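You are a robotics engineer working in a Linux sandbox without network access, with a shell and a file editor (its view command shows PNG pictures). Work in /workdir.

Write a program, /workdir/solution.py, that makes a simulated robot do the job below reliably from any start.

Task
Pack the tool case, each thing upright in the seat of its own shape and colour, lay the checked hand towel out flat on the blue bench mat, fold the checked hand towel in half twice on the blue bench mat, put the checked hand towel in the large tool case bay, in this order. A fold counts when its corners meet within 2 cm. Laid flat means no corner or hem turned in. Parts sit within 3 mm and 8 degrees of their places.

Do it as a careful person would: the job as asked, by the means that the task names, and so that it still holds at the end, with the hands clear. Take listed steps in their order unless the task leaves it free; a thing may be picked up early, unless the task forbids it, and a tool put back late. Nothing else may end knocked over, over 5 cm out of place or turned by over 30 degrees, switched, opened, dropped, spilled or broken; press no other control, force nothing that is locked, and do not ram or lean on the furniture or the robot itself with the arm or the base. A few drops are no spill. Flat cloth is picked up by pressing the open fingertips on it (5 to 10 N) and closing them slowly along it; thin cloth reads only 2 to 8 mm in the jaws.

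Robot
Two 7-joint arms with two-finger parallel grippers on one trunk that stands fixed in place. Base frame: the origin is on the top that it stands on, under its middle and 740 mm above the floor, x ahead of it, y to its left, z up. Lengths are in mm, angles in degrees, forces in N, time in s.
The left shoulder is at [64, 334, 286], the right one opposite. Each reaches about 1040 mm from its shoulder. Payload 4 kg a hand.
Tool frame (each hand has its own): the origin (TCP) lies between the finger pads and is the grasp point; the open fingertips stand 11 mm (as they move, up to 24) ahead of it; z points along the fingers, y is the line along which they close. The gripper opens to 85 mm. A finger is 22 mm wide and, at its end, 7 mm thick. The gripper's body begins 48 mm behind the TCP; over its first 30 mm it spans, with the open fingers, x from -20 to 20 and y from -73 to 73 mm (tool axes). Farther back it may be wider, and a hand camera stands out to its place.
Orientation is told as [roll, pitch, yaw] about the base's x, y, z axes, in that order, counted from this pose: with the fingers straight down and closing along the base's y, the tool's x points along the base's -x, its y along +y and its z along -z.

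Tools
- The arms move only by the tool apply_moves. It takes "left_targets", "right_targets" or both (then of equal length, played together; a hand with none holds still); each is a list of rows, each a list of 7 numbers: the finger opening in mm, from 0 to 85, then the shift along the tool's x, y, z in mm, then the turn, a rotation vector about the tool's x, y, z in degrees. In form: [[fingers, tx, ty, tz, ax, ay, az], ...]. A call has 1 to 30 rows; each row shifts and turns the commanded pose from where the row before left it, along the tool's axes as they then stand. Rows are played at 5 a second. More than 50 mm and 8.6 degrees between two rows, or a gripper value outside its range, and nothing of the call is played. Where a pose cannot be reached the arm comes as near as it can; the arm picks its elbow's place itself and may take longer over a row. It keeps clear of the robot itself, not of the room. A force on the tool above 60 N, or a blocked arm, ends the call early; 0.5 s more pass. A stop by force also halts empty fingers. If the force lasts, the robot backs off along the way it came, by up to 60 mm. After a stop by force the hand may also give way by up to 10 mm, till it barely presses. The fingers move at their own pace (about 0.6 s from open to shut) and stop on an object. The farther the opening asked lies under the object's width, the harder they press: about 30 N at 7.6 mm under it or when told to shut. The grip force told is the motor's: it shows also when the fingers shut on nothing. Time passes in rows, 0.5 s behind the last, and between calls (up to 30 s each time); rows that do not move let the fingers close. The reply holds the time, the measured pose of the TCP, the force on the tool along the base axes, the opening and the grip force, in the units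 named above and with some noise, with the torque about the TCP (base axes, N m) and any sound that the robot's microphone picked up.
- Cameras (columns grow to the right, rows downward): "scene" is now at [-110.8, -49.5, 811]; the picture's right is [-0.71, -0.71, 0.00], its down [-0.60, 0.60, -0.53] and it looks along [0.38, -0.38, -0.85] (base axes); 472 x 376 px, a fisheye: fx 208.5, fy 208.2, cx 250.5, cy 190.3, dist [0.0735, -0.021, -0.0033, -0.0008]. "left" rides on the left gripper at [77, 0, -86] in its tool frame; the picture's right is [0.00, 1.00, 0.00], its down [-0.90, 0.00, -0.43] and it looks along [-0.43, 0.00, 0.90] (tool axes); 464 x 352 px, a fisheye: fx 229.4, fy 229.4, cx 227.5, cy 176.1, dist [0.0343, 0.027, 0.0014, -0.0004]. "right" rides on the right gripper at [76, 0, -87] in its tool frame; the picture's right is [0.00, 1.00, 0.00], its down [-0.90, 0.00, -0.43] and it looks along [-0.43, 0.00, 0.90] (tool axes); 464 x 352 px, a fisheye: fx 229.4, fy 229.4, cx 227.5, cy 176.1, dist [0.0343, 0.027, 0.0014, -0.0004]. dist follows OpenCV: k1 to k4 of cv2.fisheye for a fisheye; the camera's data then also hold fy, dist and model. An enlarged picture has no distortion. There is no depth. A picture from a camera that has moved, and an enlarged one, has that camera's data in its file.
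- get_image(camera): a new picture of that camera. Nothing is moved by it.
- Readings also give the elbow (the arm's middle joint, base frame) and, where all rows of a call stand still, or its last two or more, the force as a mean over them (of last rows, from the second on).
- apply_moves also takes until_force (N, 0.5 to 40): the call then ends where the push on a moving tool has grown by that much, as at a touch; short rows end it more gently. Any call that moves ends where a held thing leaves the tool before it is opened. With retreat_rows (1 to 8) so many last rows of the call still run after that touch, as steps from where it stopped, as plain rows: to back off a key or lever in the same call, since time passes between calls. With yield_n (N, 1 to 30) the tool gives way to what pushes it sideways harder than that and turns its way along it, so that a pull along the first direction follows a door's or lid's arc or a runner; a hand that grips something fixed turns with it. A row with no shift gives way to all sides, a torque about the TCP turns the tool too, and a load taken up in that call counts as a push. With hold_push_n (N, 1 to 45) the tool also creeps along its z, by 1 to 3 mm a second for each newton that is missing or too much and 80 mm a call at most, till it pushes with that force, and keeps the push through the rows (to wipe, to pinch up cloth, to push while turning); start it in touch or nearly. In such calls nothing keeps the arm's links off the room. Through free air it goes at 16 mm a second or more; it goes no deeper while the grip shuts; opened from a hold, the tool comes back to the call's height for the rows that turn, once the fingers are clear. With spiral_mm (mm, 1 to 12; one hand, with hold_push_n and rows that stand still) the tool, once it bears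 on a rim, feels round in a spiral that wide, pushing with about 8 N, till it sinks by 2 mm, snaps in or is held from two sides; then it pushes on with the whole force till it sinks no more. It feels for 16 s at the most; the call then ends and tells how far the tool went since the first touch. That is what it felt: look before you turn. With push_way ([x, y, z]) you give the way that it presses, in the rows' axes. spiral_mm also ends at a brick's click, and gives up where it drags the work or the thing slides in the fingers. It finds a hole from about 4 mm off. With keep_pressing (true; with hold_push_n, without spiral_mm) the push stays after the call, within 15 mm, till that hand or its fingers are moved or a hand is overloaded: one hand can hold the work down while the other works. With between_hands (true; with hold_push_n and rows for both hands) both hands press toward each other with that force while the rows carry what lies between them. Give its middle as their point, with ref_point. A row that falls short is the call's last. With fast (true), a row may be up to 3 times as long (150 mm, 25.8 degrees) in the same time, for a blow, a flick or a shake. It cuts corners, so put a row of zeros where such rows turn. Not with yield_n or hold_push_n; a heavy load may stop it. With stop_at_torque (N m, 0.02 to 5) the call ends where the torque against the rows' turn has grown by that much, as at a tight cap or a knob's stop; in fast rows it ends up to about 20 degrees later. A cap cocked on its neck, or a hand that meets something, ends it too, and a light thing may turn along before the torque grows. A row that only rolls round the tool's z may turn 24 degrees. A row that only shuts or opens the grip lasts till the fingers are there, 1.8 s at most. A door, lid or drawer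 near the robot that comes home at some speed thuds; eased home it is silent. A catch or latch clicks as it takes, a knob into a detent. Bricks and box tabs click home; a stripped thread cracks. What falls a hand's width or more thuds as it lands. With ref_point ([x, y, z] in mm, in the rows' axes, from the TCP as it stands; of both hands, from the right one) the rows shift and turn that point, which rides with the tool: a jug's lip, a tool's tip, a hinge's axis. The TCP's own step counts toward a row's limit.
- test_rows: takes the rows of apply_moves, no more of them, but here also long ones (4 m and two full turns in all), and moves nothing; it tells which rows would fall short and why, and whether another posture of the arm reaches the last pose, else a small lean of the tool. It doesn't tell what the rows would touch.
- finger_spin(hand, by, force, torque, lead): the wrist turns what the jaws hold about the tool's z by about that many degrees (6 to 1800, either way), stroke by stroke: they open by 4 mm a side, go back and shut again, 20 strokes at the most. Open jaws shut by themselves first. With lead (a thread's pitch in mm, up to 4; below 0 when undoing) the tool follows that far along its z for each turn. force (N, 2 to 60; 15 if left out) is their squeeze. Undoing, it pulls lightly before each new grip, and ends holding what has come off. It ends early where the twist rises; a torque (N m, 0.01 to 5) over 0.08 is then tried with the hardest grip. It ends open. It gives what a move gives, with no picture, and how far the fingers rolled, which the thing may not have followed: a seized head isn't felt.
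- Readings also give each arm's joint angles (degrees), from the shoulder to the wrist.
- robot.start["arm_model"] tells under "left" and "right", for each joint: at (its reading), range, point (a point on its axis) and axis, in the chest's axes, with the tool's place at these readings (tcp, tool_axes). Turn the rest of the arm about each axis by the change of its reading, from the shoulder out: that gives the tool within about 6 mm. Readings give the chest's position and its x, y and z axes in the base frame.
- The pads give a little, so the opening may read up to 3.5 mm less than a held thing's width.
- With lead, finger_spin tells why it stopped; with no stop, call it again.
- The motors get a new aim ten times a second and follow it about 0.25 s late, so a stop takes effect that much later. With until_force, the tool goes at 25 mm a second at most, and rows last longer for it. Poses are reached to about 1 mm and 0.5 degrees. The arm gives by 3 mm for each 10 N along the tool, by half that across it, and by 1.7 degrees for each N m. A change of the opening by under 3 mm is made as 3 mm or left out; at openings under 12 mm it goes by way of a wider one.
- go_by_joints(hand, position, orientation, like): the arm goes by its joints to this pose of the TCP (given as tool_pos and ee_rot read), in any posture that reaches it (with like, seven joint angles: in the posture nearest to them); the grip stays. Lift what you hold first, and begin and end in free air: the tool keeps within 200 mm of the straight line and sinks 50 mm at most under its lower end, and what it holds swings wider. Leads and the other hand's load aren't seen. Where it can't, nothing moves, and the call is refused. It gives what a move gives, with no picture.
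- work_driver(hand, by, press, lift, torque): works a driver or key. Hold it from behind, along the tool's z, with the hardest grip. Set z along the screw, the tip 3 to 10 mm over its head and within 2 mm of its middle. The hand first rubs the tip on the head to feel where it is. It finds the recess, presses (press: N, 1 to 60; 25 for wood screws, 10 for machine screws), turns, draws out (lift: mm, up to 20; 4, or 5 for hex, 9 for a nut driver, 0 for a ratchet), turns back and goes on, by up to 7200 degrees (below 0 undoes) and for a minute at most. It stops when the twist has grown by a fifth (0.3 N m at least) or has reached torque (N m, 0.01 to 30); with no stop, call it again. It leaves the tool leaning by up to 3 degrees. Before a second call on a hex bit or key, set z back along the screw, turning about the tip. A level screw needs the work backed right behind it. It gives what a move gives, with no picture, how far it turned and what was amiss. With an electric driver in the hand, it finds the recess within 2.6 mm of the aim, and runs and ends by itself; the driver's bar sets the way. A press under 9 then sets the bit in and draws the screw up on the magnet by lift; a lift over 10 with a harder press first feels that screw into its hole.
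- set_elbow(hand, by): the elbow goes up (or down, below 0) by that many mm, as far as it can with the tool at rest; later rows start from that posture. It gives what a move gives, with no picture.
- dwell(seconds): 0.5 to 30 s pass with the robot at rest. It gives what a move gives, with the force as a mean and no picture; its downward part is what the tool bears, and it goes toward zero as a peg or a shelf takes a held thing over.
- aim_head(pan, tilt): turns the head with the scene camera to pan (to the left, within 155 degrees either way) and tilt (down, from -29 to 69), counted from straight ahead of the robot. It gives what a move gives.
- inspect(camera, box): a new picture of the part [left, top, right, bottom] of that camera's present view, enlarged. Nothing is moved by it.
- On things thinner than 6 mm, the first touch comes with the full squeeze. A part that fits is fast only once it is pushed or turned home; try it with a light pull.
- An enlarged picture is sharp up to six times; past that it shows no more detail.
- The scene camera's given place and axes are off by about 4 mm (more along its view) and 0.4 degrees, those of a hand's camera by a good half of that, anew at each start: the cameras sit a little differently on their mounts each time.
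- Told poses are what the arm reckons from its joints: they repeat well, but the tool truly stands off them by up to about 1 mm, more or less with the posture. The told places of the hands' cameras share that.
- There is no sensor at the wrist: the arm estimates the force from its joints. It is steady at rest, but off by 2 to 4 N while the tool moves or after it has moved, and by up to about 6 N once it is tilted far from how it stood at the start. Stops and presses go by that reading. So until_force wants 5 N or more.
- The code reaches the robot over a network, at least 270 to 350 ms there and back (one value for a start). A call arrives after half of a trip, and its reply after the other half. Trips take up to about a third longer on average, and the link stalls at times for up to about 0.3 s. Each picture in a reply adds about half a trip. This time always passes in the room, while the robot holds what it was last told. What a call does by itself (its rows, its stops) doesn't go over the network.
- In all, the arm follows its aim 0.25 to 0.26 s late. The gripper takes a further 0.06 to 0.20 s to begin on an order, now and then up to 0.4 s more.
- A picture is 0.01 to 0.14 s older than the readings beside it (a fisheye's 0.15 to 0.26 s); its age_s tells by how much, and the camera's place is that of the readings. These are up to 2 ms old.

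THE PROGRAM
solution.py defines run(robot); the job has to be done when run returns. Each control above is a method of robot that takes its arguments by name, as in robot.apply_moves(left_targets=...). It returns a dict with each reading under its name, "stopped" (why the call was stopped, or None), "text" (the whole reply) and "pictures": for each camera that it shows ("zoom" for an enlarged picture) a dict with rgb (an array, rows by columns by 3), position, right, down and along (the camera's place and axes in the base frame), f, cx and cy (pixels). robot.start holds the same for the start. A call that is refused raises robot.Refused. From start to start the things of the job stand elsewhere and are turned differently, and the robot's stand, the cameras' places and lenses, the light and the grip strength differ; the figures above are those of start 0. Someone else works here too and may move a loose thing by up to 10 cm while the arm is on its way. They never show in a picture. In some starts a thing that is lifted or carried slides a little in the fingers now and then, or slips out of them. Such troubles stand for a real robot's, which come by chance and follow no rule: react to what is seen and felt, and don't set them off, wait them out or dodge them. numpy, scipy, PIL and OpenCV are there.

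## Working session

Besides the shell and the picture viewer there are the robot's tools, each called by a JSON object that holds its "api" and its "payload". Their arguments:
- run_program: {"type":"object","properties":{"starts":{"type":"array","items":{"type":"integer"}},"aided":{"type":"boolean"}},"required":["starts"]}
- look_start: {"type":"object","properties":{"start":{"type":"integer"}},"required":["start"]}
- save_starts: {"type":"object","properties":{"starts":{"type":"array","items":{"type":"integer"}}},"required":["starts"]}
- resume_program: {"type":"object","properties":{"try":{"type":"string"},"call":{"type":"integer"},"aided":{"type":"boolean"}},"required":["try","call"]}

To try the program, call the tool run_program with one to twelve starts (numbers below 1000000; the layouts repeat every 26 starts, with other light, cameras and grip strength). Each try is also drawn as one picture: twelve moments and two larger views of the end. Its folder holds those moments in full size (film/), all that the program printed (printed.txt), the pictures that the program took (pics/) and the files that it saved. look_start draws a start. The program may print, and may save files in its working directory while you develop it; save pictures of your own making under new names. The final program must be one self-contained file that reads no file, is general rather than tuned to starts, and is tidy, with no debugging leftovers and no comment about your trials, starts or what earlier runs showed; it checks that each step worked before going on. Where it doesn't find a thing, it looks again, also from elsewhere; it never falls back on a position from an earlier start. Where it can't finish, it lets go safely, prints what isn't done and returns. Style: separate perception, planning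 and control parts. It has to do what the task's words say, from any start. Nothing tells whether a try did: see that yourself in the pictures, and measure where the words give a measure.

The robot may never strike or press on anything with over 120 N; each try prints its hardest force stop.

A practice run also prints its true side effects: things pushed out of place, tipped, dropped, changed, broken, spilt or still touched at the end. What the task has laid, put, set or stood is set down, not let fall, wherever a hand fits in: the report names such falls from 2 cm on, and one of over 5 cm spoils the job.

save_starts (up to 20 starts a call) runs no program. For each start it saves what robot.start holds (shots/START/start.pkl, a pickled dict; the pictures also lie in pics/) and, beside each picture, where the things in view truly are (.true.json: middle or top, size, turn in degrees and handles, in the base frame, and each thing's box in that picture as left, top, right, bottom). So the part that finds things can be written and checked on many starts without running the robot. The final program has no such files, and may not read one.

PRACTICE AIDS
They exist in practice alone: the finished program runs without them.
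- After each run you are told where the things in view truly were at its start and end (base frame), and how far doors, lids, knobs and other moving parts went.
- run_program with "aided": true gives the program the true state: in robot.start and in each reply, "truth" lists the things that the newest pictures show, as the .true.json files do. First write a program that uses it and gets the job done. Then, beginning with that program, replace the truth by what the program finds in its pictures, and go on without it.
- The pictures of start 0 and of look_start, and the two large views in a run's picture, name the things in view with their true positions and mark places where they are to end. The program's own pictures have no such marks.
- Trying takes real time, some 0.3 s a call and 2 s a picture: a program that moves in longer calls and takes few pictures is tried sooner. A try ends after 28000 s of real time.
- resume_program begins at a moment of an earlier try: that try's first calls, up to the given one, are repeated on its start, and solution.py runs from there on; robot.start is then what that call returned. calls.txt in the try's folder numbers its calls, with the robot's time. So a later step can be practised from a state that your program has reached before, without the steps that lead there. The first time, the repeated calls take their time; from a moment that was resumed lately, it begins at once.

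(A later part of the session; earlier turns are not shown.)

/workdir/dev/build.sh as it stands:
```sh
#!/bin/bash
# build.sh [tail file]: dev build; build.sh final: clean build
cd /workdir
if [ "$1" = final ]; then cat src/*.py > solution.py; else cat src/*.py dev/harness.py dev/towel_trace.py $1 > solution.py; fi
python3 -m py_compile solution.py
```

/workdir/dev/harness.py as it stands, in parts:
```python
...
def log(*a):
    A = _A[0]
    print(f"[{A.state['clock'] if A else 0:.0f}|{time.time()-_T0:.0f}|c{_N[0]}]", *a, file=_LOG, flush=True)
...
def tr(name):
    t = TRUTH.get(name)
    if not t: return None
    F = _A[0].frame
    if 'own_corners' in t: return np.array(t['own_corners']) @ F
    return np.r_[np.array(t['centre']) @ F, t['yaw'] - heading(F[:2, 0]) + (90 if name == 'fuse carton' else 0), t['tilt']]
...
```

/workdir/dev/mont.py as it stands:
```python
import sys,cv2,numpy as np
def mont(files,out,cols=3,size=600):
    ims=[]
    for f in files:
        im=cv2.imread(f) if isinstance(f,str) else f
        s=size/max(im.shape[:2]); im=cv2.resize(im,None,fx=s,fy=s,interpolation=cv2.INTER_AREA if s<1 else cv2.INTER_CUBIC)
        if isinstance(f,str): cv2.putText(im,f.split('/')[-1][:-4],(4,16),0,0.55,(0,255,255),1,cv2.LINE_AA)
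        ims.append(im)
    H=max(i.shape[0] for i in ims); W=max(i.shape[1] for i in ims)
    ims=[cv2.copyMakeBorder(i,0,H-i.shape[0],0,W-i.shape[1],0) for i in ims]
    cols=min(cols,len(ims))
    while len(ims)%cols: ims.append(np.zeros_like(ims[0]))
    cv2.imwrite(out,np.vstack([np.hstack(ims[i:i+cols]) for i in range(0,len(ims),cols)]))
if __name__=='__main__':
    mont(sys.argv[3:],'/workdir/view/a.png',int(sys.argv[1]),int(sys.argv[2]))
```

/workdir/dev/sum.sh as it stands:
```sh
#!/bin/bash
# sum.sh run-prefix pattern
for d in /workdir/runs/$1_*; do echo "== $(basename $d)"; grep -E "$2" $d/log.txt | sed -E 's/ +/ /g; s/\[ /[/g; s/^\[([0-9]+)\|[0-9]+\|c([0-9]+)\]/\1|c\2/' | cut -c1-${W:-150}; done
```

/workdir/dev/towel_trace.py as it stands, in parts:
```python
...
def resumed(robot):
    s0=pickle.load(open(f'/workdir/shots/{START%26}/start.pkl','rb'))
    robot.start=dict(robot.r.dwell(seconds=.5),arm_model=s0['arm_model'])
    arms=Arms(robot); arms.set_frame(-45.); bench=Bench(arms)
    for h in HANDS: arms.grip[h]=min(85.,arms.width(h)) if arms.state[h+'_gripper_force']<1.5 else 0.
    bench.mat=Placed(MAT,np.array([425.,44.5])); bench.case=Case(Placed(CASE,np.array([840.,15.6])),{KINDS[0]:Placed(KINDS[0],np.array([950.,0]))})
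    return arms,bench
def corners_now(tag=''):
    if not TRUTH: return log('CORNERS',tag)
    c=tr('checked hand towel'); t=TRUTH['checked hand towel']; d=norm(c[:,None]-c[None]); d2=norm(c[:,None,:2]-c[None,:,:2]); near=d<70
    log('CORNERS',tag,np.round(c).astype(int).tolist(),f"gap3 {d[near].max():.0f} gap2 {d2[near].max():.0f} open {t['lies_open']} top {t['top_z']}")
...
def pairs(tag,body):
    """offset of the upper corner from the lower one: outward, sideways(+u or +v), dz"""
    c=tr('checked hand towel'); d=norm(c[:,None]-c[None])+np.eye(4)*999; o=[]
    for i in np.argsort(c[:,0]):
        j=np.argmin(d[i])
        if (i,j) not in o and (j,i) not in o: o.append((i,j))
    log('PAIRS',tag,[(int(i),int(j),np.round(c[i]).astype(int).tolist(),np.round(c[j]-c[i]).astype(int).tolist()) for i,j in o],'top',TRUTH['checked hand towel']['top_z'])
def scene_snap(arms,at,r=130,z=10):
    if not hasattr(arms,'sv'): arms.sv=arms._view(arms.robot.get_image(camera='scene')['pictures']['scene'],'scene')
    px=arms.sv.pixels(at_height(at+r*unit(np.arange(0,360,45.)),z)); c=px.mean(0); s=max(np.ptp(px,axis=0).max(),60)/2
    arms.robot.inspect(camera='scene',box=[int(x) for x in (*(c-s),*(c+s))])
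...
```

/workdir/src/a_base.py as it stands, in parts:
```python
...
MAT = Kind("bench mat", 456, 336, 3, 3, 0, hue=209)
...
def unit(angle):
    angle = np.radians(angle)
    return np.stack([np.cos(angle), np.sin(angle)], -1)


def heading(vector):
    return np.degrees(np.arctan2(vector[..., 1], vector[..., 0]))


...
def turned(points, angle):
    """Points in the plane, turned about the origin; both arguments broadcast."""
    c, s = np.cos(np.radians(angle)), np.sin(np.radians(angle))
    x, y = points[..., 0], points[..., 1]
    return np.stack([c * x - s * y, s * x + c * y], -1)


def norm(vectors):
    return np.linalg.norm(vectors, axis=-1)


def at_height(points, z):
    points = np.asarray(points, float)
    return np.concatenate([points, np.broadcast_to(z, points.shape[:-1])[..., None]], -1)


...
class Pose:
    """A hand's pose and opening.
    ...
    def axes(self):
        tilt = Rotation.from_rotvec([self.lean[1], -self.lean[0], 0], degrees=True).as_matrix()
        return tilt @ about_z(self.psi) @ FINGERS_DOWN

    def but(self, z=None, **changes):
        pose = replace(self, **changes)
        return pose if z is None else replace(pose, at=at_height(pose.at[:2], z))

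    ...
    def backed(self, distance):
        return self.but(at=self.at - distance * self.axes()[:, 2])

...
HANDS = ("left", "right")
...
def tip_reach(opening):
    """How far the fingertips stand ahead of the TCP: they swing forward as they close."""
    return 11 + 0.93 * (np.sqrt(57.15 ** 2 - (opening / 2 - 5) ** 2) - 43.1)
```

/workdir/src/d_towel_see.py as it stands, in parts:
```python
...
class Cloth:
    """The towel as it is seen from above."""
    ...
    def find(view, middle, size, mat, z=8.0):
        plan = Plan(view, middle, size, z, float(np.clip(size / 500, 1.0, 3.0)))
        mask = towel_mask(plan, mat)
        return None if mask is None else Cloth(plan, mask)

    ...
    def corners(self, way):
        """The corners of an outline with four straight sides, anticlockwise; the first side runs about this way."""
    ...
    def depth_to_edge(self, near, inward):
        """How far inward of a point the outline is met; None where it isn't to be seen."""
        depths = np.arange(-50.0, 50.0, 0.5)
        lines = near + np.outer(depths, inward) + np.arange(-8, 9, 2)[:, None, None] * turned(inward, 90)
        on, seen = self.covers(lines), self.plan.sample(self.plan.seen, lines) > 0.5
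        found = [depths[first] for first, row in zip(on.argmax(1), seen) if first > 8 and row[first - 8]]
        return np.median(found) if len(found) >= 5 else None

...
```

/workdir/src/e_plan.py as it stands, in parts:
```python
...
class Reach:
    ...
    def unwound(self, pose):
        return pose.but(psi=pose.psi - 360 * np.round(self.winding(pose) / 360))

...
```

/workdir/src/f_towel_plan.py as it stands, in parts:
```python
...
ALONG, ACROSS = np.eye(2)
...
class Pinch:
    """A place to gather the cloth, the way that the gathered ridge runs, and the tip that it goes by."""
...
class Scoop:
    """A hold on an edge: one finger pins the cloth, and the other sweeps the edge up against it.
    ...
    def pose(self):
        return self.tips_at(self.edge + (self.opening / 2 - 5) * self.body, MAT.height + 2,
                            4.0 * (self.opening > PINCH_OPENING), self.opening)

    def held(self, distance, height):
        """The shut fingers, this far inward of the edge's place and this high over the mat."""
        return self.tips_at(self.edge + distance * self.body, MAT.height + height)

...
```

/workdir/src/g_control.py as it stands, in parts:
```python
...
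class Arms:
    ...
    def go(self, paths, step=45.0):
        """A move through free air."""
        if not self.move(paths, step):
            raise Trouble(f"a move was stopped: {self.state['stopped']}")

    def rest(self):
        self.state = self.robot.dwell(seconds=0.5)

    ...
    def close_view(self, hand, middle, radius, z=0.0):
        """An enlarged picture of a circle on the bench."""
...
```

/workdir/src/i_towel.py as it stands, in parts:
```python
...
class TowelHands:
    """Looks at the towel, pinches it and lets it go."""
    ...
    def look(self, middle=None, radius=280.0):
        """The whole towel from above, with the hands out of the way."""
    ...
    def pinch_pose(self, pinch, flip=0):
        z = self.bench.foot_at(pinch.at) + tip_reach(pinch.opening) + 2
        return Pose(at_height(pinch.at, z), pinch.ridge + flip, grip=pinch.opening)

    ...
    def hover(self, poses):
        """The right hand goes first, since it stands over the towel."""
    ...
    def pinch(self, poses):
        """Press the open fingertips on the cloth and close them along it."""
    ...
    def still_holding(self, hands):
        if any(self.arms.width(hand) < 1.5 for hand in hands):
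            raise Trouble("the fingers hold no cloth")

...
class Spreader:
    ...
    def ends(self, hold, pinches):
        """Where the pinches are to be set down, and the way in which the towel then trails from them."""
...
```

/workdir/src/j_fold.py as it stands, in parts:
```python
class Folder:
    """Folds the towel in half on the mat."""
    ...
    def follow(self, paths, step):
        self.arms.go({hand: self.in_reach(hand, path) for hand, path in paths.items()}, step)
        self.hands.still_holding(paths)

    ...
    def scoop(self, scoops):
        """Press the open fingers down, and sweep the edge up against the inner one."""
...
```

View /workdir/view/a.png

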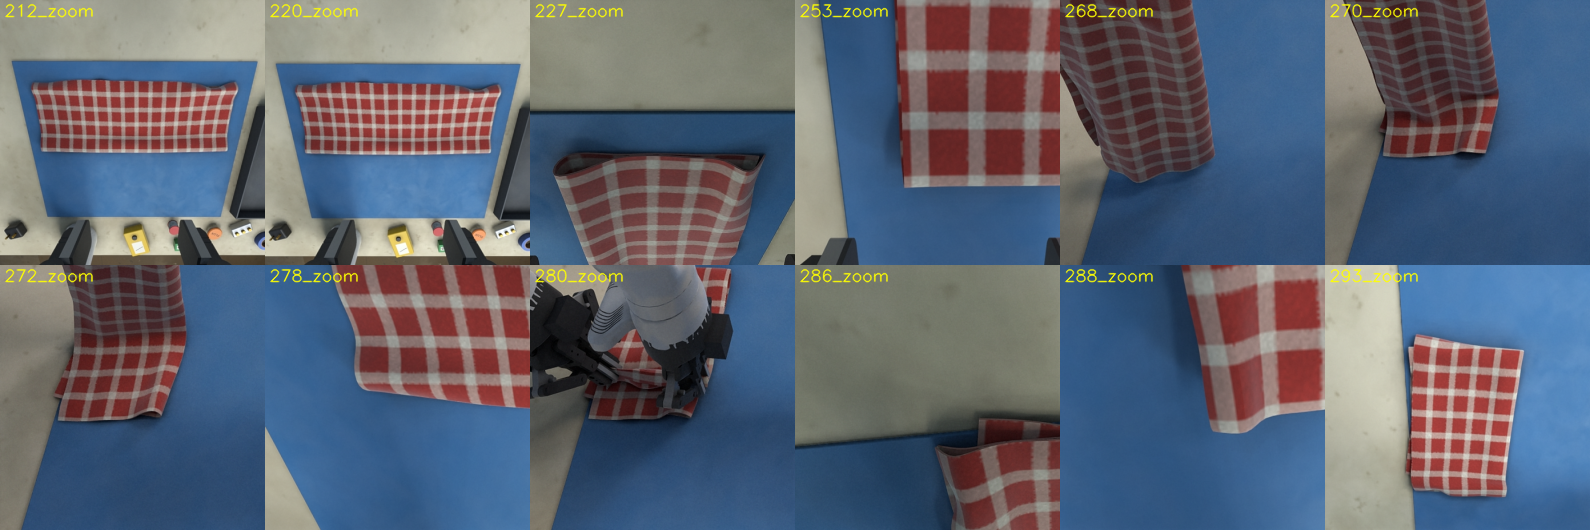

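```bash
cd /workdir; for r in 024 025 026 028 033 034; do W=150 dev/sum.sh $r 'CORNERS|PINCHED' | sed 's/CORNERS //; s/, /,/g; s/gap3.*open//'; done; for r in 026 034; do sed -n '/^def dev/,$p' runs/${r}_start2/solution.py | cut -c1-230; done
```

```text
== 024_start2
155|c6 flat [[612,202,4],[614,-67,15],[233,-63,5],[217,180,4]]  0.97 top 20.0
167|c13 fold1 pinched [[615,187,4],[597,-71,6],[238,-83,6],[221,167,4]]  0.92 top 28.0
175|c17 fold1 over [[614,192,9],[600,176,29],[223,140,12],[222,167,4]]  0.47 top 29.0
194|c28 fold1 [[288,215,4],[235,322,1],[60,359,25],[-8,289,1]]  0.39 top 47.0
== 025_start2
155|c6 flat [[612,202,4],[614,-67,15],[233,-63,5],[217,180,4]]  0.97 top 20.0
166|c13 fold1 pinched [[617,184,4],[591,-76,32],[239,-82,5],[222,167,4]]  0.91 top 32.0
171|c15 fold1 over [[611,190,4],[590,180,24],[221,135,9],[223,170,4]]  0.47 top 24.0
184|c21 fold1 [[614,220,4],[593,232,29],[230,193,9],[223,237,1]]  0.48 top 29.0
192|c26 fold2 pinched [[614,219,4],[592,231,29],[229,192,14],[223,235,1]]  0.47 top 30.0
198|c28 fold2 over [[624,219,4],[614,243,7],[583,239,18],[576,226,39]]  0.28 top 39.0
207|c33 fold2 [[624,219,4],[615,242,1],[583,240,9],[583,237,23]]  0.28 top 24.0
== 026_start2
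157|c7 flat [[612,202,4],[614,-67,15],[233,-63,5],[217,180,4]]  0.97 top 20.0
174|c12 PINCHED [4.0,2.0]
174|c14 fold1 pinched [[611,185,4],[617,-48,16],[228,-68,4],[220,162,4]]  0.88 top 21.0
178|c16 fold1 up [[614,162,19],[616,146,21],[227,180,29],[272,189,19]]  0.16 top 155.0
195|c24 fold1 [[616,141,7],[617,139,4],[224,135,10],[267,141,5]]  0.5 top 37.0
208|c28 PINCHED [2.8]
208|c29 fold2 pinched [[600,139,9],[610,134,4],[228,133,9],[266,140,4]]  0.47 top 31.0
212|c31 fold2 up [[361,135,18],[448,53,4],[330,78,14],[332,124,16]]  0.12 top 213.0
224|c38 fold2 [[390,127,4],[457,52,4],[333,62,10],[367,129,4]]  0.25 top 49.0
== 028_start2
157|c7 flat [[612,202,4],[614,-67,15],[233,-63,5],[217,180,4]]  0.97 top 20.0
171|c12 PINCHED [2.5,2.0]
175|c15 fold1 up [[617,65,4],[612,25,272],[236,23,255],[234,6,16]]  0.2 top 272.0
180|c18 fold1 mid [[616,67,4],[614,185,120],[236,184,103],[225,25,5]]  0.59 top 120.0
184|c20 fold1 down [[616,67,4],[614,78,28],[236,76,11],[226,25,5]]  0.49 top 28.0
196|c27 fold1 [[615,66,4],[616,62,12],[235,74,6],[226,25,5]]  0.5 top 22.0
206|c31 PINCHED [2.5]
212|c33 fold2 up [[559,79,143],[606,49,389],[627,49,25],[472,-2,4]]  0.14 top 390.0
218|c36 fold2 mid [[416,72,4],[383,47,175],[612,28,4],[472,-3,4]]  0.3 top 175.0
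222|c38 fold2 down [[415,73,4],[488,48,23],[612,28,4],[472,-3,4]]  0.28 top 52.0
230|c44 fold2 [[415,73,4],[494,48,9],[612,28,4],[472,-3,4]]  0.29 top 49.0
== 033_start2
157|c7 flat [[612,202,4],[614,-67,15],[233,-63,5],[217,180,4]]  0.97 top 20.0
179|c18 PINCHED [2.5,3.5]
183|c21 fold1 up [[618,191,247],[620,180,13],[229,194,9],[228,191,247]]  0.1 top 268.0
190|c26 fold1 mid [[619,30,96],[617,181,4],[231,194,14],[228,29,95]]  0.63 top 117.0
195|c29 fold1 down [[616,156,8],[616,182,4],[226,197,15],[228,167,9]]  0.48 top 29.0
207|c36 fold1 [[617,185,6],[614,180,4],[228,199,14],[230,169,6]]  0.48 top 24.0
218|c42 PINCHED [3.5]
219|c44 fold2 pinched [[612,163,8],[608,158,5],[228,199,14],[230,169,6]]  0.45 top 32.0
225|c46 fold2 up [[586,112,368],[590,-15,208],[518,74,7],[548,73,6]]  0.15 top 378.0
231|c49 fold2 mid [[380,119,129],[501,3,27],[518,74,4],[547,73,6]]  0.25 top 165.0
236|c52 fold2 down [[486,132,4],[513,8,8],[518,74,4],[547,73,6]]  0.25 top 84.0
246|c58 fold2 [[484,132,4],[513,8,8],[518,74,4],[547,73,6]]  0.25 top 82.0
== 034_start2
157|c7 flat [[612,202,4],[614,-67,15],[233,-63,5],[217,180,4]]  0.97 top 20.0
174|c18 PINCHED [2.5,2.5]
178|c21 fold1 up [[605,199,239],[614,161,24],[233,194,13],[232,190,247]]  0.11 top 265.0
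185|c26 fold1 mid [[606,39,87],[622,190,4],[236,187,16],[233,29,96]]  0.64 top 114.0
190|c29 fold1 down [[611,174,4],[624,195,4],[235,185,16],[236,160,9]]  0.5 top 27.0
202|c36 fold1 [[619,195,12],[622,197,4],[236,190,10],[243,175,6]]  0.5 top 23.0
213|c42 PINCHED [12.5]
214|c44 fold2 pinched [[622,190,11],[623,193,4],[236,188,11],[243,174,6]]  0.49 top 24.0
220|c46 fold2 up [[579,131,334],[625,89,194],[502,116,8],[531,117,4]]  0.16 top 375.0
226|c49 fold2 mid [[366,134,125],[470,88,23],[502,116,8],[530,116,4]]  0.24 top 161.0
232|c52 fold2 down [[474,102,4],[476,84,14],[506,115,9],[532,116,4]]  0.24 top 52.0
240|c58 fold2 [[471,116,4],[476,81,22],[509,115,8],[537,115,4]]  0.24 top 48.0
def dev(robot):
    arms,bench=resumed(robot); H=TowelHands(bench)
    try: arms.robot.go_by_joints(hand='left',position=arms.state['left_tool_pos'],orientation=arms.state['left_ee_rot'],like=[40,0,20,108,0,78,8])
    except Exception as e: log('Trouble',e)
    c=H.look(np.array([425.,60]),210); corners_now('flat'); q=c.corners(ALONG); log(q)
    a,b=(q[0]+q[3])/2,(q[1]+q[2])/2; al=unit(heading(b-a)); i=45; d=norm(b-a)/2-i
    c=mfold(H,{'left':Pinch(a+i*al,heading(al)+180,None,40),'right':Pinch(b-i*al,heading(al)+180,None,40)},{'left':np.array([425-d,20]),'right':np.array([425+d,20])},ACROSS,125,'fold1')
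    q=c.corners(ALONG); log(q); a,b=(q[0]+q[1])/2,(q[2]+q[3])/2
    c=mfold(H,{'right':Pinch(a+(b-a)*.45,heading(b-a)+180,None,46)},{'right':np.array([540,70])},-ALONG,185,'fold2')
def dev(robot):
    arms,bench=resumed(robot); H=TowelHands(bench)
    try: arms.robot.go_by_joints(hand='left',position=arms.state['left_tool_pos'],orientation=arms.state['left_ee_rot'],like=[40,0,20,108,0,78,8])
    except Exception as e: log('Trouble',e)
    c=H.look(np.array([425.,60]),210); corners_now('flat'); q=c.corners(ALONG); log(q)
    a,b=q[3],q[2]; al=unit(heading(b-a)); bo=turned(al,-90); k=RUN%2; i=(20,11)[k]; d=norm(b-a)/2-i
    c=efold(H,{'left':Pinch(a+i*al+13*bo,heading(al)+180),'right':Pinch(b-i*al+13*bo,heading(al)+180)},{'left':np.array([425-d,180]),'right':np.array([425+d,180])},-ACROSS,271,'fold1',back=26,extra=8*(1-k),press=4*k)
    q=c.corners(ALONG); log(q); a,b=q[1],q[2]; al=unit(heading(b-a)); bo=turned(al,90)
    c=efold(H,{'right':Pinch((a+b)/2+13*bo,heading(al))},{'right':np.array([590,70])},-ALONG,393,'fold2',5,k,180,back=26,extra=8*(1-k),press=4*k)
```

```bash
cd /workdir; for r in 029 035 036 037 038; do W=120 dev/sum.sh $r 'CORNERS|PINCHED' | sed 's/CORNERS //; s/, /,/g; s/gap3.*open//' | cut -c1-110; sed -n '/^def dev/,$p' runs/${r}_start2/solution.py | tail -n +2 | cut -c1-260; done 2>&1 | head -90
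```

```text
== 029_start2
213|c8 up [[608,62,4],[595,64,20],[246,76,6],[242,18,4]]  0.45 top 46.0
230|c18 up [[610,61,4],[607,66,14],[259,85,7],[254,19,4]]  0.45 top 39.0
245|c28 up [[610,61,4],[609,67,14],[277,74,6],[255,24,4]]  0.45 top 51.0
262|c38 up [[610,61,4],[589,70,17],[265,71,6],[247,21,4]]  0.44 top 55.0
279|c48 up [[602,61,4],[592,67,12],[276,71,6],[258,21,4]]  0.44 top 56.0
298|c58 up [[595,64,4],[585,74,14],[313,74,5],[280,27,5]]  0.41 top 71.0
318|c68 up [[599,64,4],[575,63,15],[286,64,6],[265,22,5]]  0.45 top 36.0
    arms,bench=resumed(robot); H=TowelHands(bench); h='right'
    for at,ridge,o,f in [((520,118),90,36,15),((470,118),90,36,28),((420,118),90,60,7),((540,118),90,60,15),((470,118),90,60,28),((420,118),90,85,15),((500,118),90,24,20)]:
        pose=arms.reach[h].unwound(H.pinch_pose(Pinch(np.array(at,float),ridge,None,o)))
        arms.go({h:[pose.shifted(z=40),pose.shifted(z=20)]}); c0=tc(arms)
        arms.move({h:[pose]},5.,until_force=10); p=arms.pose(h)
        arms.move({h:[p]*5+[p.but(grip=g) for g in np.linspace(o,12,max(2,o//8))[1:]]+[p.but(grip=0)]*2},hold_push_n=f); w=arms.width(h); c1=tc(arms); p=arms.pose(h)
        arms.go({h:[p.shifted(z=30)]},10.); snap(arms,'up',np.array(at,float),150); c2=tr('checked hand towel')
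        log('TEST',o,f,'w',w,arms.width(h),'du',(c1-c0)[:,0],'lift du',(c2-c1)[:,0])
        arms.go({h:[p.shifted(z=2)]},10.)
        arms.move({h:[p]*2+[p.but(grip=g) for g in np.linspace(12,o,max(2,o//8))]+[p.but(grip=o)]},hold_push_n=5)
        arms.go({h:[arms.pose(h).shifted(z=30)]})
== 035_start2
230|c22 up [[555,182,155],[554,192,123],[252,190,10],[261,177,6]]  0.4 top 155.0
    arms,bench=resumed(robot); H=TowelHands(bench); h='right'
    o,out,lean,f=[(40,4,0,7),(60,4,4,7),(40,4,9,10),(60,20,4,14)][RUN%4]
    at=np.array([610.,172]); body=-ALONG
    pose=edge_pose(H,h,Pinch(at,270,None,o),body,lean); H.hover({h:pose})
    c=Cloth.find(arms.close_view(h,at,60),at,150,H.bench.mat,7.); d=np.arange(-40,20,.5); on=c.covers(at+np.outer(d,body))
    pose=pose.shifted(*((d[np.argmax(on)]+o/2-out)*body))
    arms.go({h:[pose.shifted(z=20)]}); arms.move({h:[pose]},5.,until_force=10); p=arms.pose(h)
    arms.move({h:[p]*5},hold_push_n=f,keep_pressing=True); tipview(arms,h,'pressed'); p=arms.pose(h)
    arms.move({h:[p.but(grip=22)]},hold_push_n=f,keep_pressing=True); tipview(arms,h,f'g22')
    arms.move({h:[p.but(grip=0)]*3},hold_push_n=f); tipview(arms,h,'shut')
    p=arms.pose(h); arms.move({h:[p.shifted(-10,z=30)]},15.); tipview(arms,h,'lifted')
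    arms.move({h:[p.shifted(-60,z=120)]},25.); snap(arms,'up',np.array([540.,140]),130,60)
== 036_start2
229|c22 up [[552,191,129],[636,196,4],[244,190,10],[252,177,6]]  0.46 top 142.0
    arms,bench=resumed(robot); H=TowelHands(bench); h='right'
    o,out,lean,f=[(40,4,0,7),(60,4,4,7),(40,4,9,10),(60,20,4,14)][RUN%4]
    at=np.array([610.,172]); body=-ALONG
    pose=edge_pose(H,h,Pinch(at,270,None,o),body,lean); H.hover({h:pose})
    c=Cloth.find(arms.close_view(h,at,60),at,150,H.bench.mat,7.); d=np.arange(-40,20,.5); on=c.covers(at+np.outer(d,body))
    pose=pose.shifted(*((d[np.argmax(on)]+o/2-out)*body))
    arms.go({h:[pose.shifted(z=20)]}); arms.move({h:[pose]},5.,until_force=10); p=arms.pose(h)
    arms.move({h:[p]*5},hold_push_n=f,keep_pressing=True); tipview(arms,h,'pressed'); p=arms.pose(h)
    arms.move({h:[p.but(grip=22)]},hold_push_n=f,keep_pressing=True); tipview(arms,h,f'g22')
    arms.move({h:[p.but(grip=0)]*3},hold_push_n=f); tipview(arms,h,'shut')
    p=arms.pose(h); arms.move({h:[p.shifted(-10,z=30)]},15.); tipview(arms,h,'lifted')
    arms.move({h:[p.shifted(-60,z=120)]},25.); snap(arms,'up',np.array([540.,140]),130,60)
== 037_start2
229|c22 up [[541,190,155],[540,196,126],[252,190,9],[267,180,7]]  0.39 top 155.0
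    arms,bench=resumed(robot); H=TowelHands(bench); h='right'
    o,out,lean,f=[(40,4,0,7),(60,4,4,7),(40,4,9,10),(60,20,4,14)][RUN%4]
    at=np.array([610.,172]); body=-ALONG
    pose=edge_pose(H,h,Pinch(at,270,None,o),body,lean); H.hover({h:pose})
    c=Cloth.find(arms.close_view(h,at,60),at,150,H.bench.mat,7.); d=np.arange(-40,20,.5); on=c.covers(at+np.outer(d,body))
    pose=pose.shifted(*((d[np.argmax(on)]+o/2-out)*body))
    arms.go({h:[pose.shifted(z=20)]}); arms.move({h:[pose]},5.,until_force=10); p=arms.pose(h)
    arms.move({h:[p]*5},hold_push_n=f,keep_pressing=True); tipview(arms,h,'pressed'); p=arms.pose(h)
    arms.move({h:[p.but(grip=22)]},hold_push_n=f,keep_pressing=True); tipview(arms,h,f'g22')
    arms.move({h:[p.but(grip=0)]*3},hold_push_n=f); tipview(arms,h,'shut')
    p=arms.pose(h); arms.move({h:[p.shifted(-10,z=30)]},15.); tipview(arms,h,'lifted')
    arms.move({h:[p.shifted(-60,z=120)]},25.); snap(arms,'up',np.array([540.,140]),130,60)
== 038_start2
228|c22 up [[551,192,138],[619,194,4],[236,190,10],[243,175,6]]  0.47 top 142.0
    arms,bench=resumed(robot); H=TowelHands(bench); h='right'
    o,out,lean,f=[(40,4,0,7),(60,4,4,7),(40,4,9,10),(60,20,4,14)][RUN%4]
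    at=np.array([610.,172]); body=-ALONG
    pose=edge_pose(H,h,Pinch(at,270,None,o),body,lean); H.hover({h:pose})
    c=Cloth.find(arms.close_view(h,at,60),at,150,H.bench.mat,7.); d=np.arange(-40,20,.5); on=c.covers(at+np.outer(d,body))
    pose=pose.shifted(*((d[np.argmax(on)]+o/2-out)*body))
    arms.go({h:[pose.shifted(z=20)]}); arms.move({h:[pose]},5.,until_force=10); p=arms.pose(h)
    arms.move({h:[p]*5},hold_push_n=f,keep_pressing=True); tipview(arms,h,'pressed'); p=arms.pose(h)
    arms.move({h:[p.but(grip=22)]},hold_push_n=f,keep_pressing=True); tipview(arms,h,f'g22')
    arms.move({h:[p.but(grip=0)]*3},hold_push_n=f); tipview(arms,h,'shut')
    p=arms.pose(h); arms.move({h:[p.shifted(-10,z=30)]},15.); tipview(arms,h,'lifted')
    arms.move({h:[p.shifted(-60,z=120)]},25.); snap(arms,'up',np.array([540.,140]),130,60)
```

```bash
cd /workdir; cat > dev/xm.py <<'E'
def tip_pose(at,z,psi,lean=np.zeros(2),grip=0.):
    p=Pose(np.zeros(3),psi,np.array(lean,float),grip)
    return p.but(at=at_height(at,z)-tip_reach(grip)*p.axes()[:,2])
def tips_of(p): return p.at+tip_reach(p.grip)*p.axes()[:,2]
def lay(F,held,ends,trail,H,drag,floor=3,low=4,snap=None,step=20.):
    """held: hand->(psi,lean,dz); ends: hand->xy of the tips at the end"""
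    arms=F.arms; D=H+drag
    def P(h,s,z): return tip_pose(ends[h]+s*trail,floor+z+held[h][2],*held[h][:2])
    def S(tag):
        if snap: scene_snap(arms,np.mean(list(ends.values()),0)+trail*D*.7,snap,50); corners_now(tag)
    t={h:tips_of(arms.pose(h)) for h in ends}
    F.follow({h:[tip_pose(t[h][:2],t[h][2]+20,*held[h][:2]),tip_pose((t[h][:2]+ends[h]+D*trail)/2,H*.85,*held[h][:2]),P(h,D,H+25)] for h in ends},step); arms.rest(); S('hang')
    F.follow({h:[P(h,D-4,H+5),P(h,D-50,H-18)] for h in ends},12.); S('touch')
    F.follow({h:[P(h,18,16),P(h,0,low)] for h in ends},step); S('down')
def let_go(F,hands,o=50):
    arms=F.arms
    arms.go({h:[arms.pose(h).but(grip=o)]*2 for h in hands})
    arms.go({h:[arms.pose(h).backed(40),arms.pose(h).backed(100)] for h in hands},25.)
def edge_fix(F,h,at,inward,z=6.):
    c=Cloth.find(F.arms.close_view(h,at,60),at,160,F.bench.mat,z); d=c.depth_to_edge(at,inward); log('edge',h,d); return at+d*inward
def mfold1(F,c,inset=9,o=40,drag=35,snap=None,start=15):
    arms=F.arms; H=F.hands; q=c.corners(ALONG); a,b=(q[0]+q[3])/2,(q[1]+q[2])/2; w=unit(heading(b-a))
    E={'left':(a,w),'right':(b,-w)}; psi=heading(w)+180
    mk=lambda h,e:arms.reach[h].unwound(H.pinch_pose(Pinch(e+inset*E[h][1],psi,None,o)))
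    H.hover({h:mk(h,e) for h,(e,_) in E.items()})
    at={h:edge_fix(F,h,*E[h]) for h in E}
    t=tr('checked hand towel'); t=t[np.argsort(t[:,0]),:2]; log('mid true-seen',t[:2].mean(0)-at['left'],t[2:].mean(0)-at['right'])
    H.pinch({h:mk(h,at[h]) for h in E}); d=norm(at['right']-at['left'])/2-inset; hang=117
    lay(F,{h:(180.,np.zeros(2),0) for h in E},{'left':np.array([425-d,start+hang+drag]),'right':np.array([425+d,start+hang+drag])},-ACROSS,hang,drag,snap=snap)
    let_go(F,E); pairs('fold1',None)
    return np.array([425.,start+hang+drag-50])
def mfold2(F,c,inset=6,os=40,oh=58,drag=55,shift=0,snap=None,side=28,dz=0):
    arms=F.arms; H=F.hands; q=c.corners(ALONG); hem,sp=(q[0]+q[1])/2,(q[2]+q[3])/2; w=unit(heading(q[2]-q[3])); n=turned(w,90)
    L=lambda e:arms.reach['left'].unwound(tip_pose(e-inset*n,MAT.height+3+11*np.sin(np.radians(side)),heading(w)+270,-side*n,os))
    R=lambda e:Scoop(e+shift*w,w,n,0.,oh,heading(w)+180)
    H.hover({'left':L(sp),'right':arms.reach['right'].unwound(R(hem).pose())})
    sp=edge_fix(F,'left',sp,-n,9.); hem=edge_fix(F,'right',hem,n)
    F.scoop({'right':R(hem)}); H.pinch({'left':L(sp)}); H.still_holding(HANDS)
    t={h:tips_of(arms.pose(h)) for h in HANDS}; gap=(t['left']-t['right'])[:2]; log('gap',gap,t)
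    g=turned(gap,-heading(w)); e=np.array([262.,190]); hang=180
    lay(F,{'left':(270.,-side*ACROSS,5),'right':(180.,np.zeros(2),dz)},{'left':e,'right':e-g*[0,1]},ALONG,hang,drag,low=7,snap=snap)
    let_go(F,HANDS); corners_now('fold2')
    return np.array([345.,130])
E
cat dev/xm.py - > dev/x1.py <<'E'
def dev(robot):
    arms,bench=resumed(robot); H=TowelHands(bench); F=Folder(H)
    c=H.look(np.array([425.,50]),220)
    c=H.look(mfold1(F,c,snap=230),220); corners_now('end1')
    c=H.look(mfold2(F,c,snap=150),140); corners_now('end2')
E
dev/build.sh dev/x1.py
```

```text
(no output)
```

{"api": "resume_program", "payload": {"try": "074_start7", "call": 137, "aided": true}}

```text
start 7: the program ran to its end; ended at 407 s after 74 calls; force stops 0; side effects: none; picture: runs/080_start7/film.png
truly, at the start (base frame, mm): solder reel middle [269.0, -480.0, 15.0], turned -136.0 degrees; signal finder middle [169.0, -443.0, 17.0], turned 62.0 degrees; flux tin middle [335.0, -571.0, 11.0], turned 112.0 degrees; aerial splitter middle [393.0, -614.0, 14.0], turned 162.0 degrees; fuse carton middle [249.0, -544.0, 12.0], turned 48.0 degrees; tape roll middle [420.0, -700.0, 10.0], turned -11.0 degrees; meter battery middle [503.0, -800.0, 9.0], turned 165.0 degrees; power adaptor middle [588.0, -827.0, 23.0], turned 51.0 degrees; checked hand towel middle [713.0, -225.0, 22.0], its own corners [[693.0, -289.0, 1.0], [576.0, -203.0, 2.0], [685.0, -142.0, 8.0], [827.0, -214.0, 1.0]], 27% lying open; blue bench mat top [332.0, -269.0, 3.0], turned -45.0 degrees; large tool case bay top [552.0, -530.0, 5.0], turned -45.0 degrees; tool case middle [605.0, -583.0, 18.0], turned -45.0 degrees
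truly, at the end (base frame, mm): solder reel middle [269.0, -480.0, 15.0], turned -136.0 degrees; signal finder middle [169.0, -443.0, 17.0], turned 62.0 degrees; flux tin middle [335.0, -571.0, 11.0], turned 112.0 degrees; aerial splitter middle [393.0, -614.0, 14.0], turned 162.0 degrees; fuse carton middle [249.0, -544.0, 12.0], turned 48.0 degrees; power adaptor middle [588.0, -827.0, 23.0], turned 51.0 degrees; checked hand towel middle [364.0, -120.0, 13.0], its own corners [[289.0, -221.0, 11.0], [444.0, -158.0, 7.0], [456.0, -202.0, 4.0], [400.0, -231.0, 4.0]], 31% lying open; blue bench mat top [332.0, -269.0, 3.0], turned -45.0 degrees; large tool case bay top [552.0, -530.0, 5.0], turned -45.0 degrees
```

```bash
cd /workdir; W=150 dev/sum.sh 080 'CORN|PAIRS|PINCHED|cannot|Error|Trouble|edge |mid true|gap \['; python3 dev/mont.py 5 320 $(ls runs/080_start7/pics/*zoom.png | tail -12 | sed '5,6d')
```

```text
== 080_start7
290|c13 edge left -8.0
292|c15 edge right -1.0
292|c15 mid true-seen [0.6 0.7] [-3.1 -1.5]
310|c22 PINCHED [(3.7, 3.9), (1.7, 28.2)] [(3.7, 4.8), (1.7, 28.1)]
314|c26 CORNERS hang [[226, 16, 19], [228, 17, 22], [622, 11, 20], [618, 7, 29]] gap3 11 gap2 6 open 0.12 top 156.0
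317|c28 CORNERS touch [[230, 11, 4], [227, 26, 4], [624, 21, 4], [609, 6, 4]] gap3 21 gap2 21 open 0.26 top 118.0
320|c30 CORNERS down [[223, 47, 5], [226, 50, 4], [622, 47, 4], [620, 42, 4]] gap3 5 gap2 5 open 0.5 top 25.0
325|c32 PAIRS fold1 [(0, 1, [224, 46, 5], [1, 4, -1]), (3, 2, [619, 40, 6], [3, 7, -2])] top 28.0
333|c37 CORNERS end1 [[224, 46, 5], [226, 50, 4], [622, 47, 4], [619, 40, 6]] gap3 8 gap2 8 open 0.5 top 28.0
343|c41 edge left 9.5
345|c43 edge right -4.0
366|c52 PINCHED [(3.7, 3.4)] [(3.7, 2.7)]
382|c59 PINCHED [(4.8, 4.1)] [(4.8, 4.9)]
382|c59 gap [2.3 70.9] {'left': array([427.6, 153.3, 9. ]), 'right': array([425.3, 82.5, 5.3])}
387|c62 CORNERS hang [[457, 49, 77], [480, 187, 4], [525, 175, 5], [522, 92, 56]] gap3 46 gap2 46 open 0.13 top 224.0
390|c64 CORNERS touch [[391, 56, 35], [479, 187, 7], [516, 168, 4], [472, 99, 14]] gap3 41 gap2 41 open 0.13 top 183.0
394|c66 CORNERS down [[360, 47, 10], [426, 202, 6], [462, 181, 4], [445, 121, 4]] gap3 63 gap2 63 open 0.3 top 32.0
399|c68 CORNERS fold2 [[361, 48, 11], [426, 202, 7], [465, 180, 4], [446, 120, 4]] gap3 63 gap2 63 open 0.31 top 40.0
406|c73 CORNERS end2 [[361, 48, 11], [426, 202, 7], [465, 180, 4], [446, 120, 4]] gap3 63 gap2 63 open 0.31 top 40.0
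```

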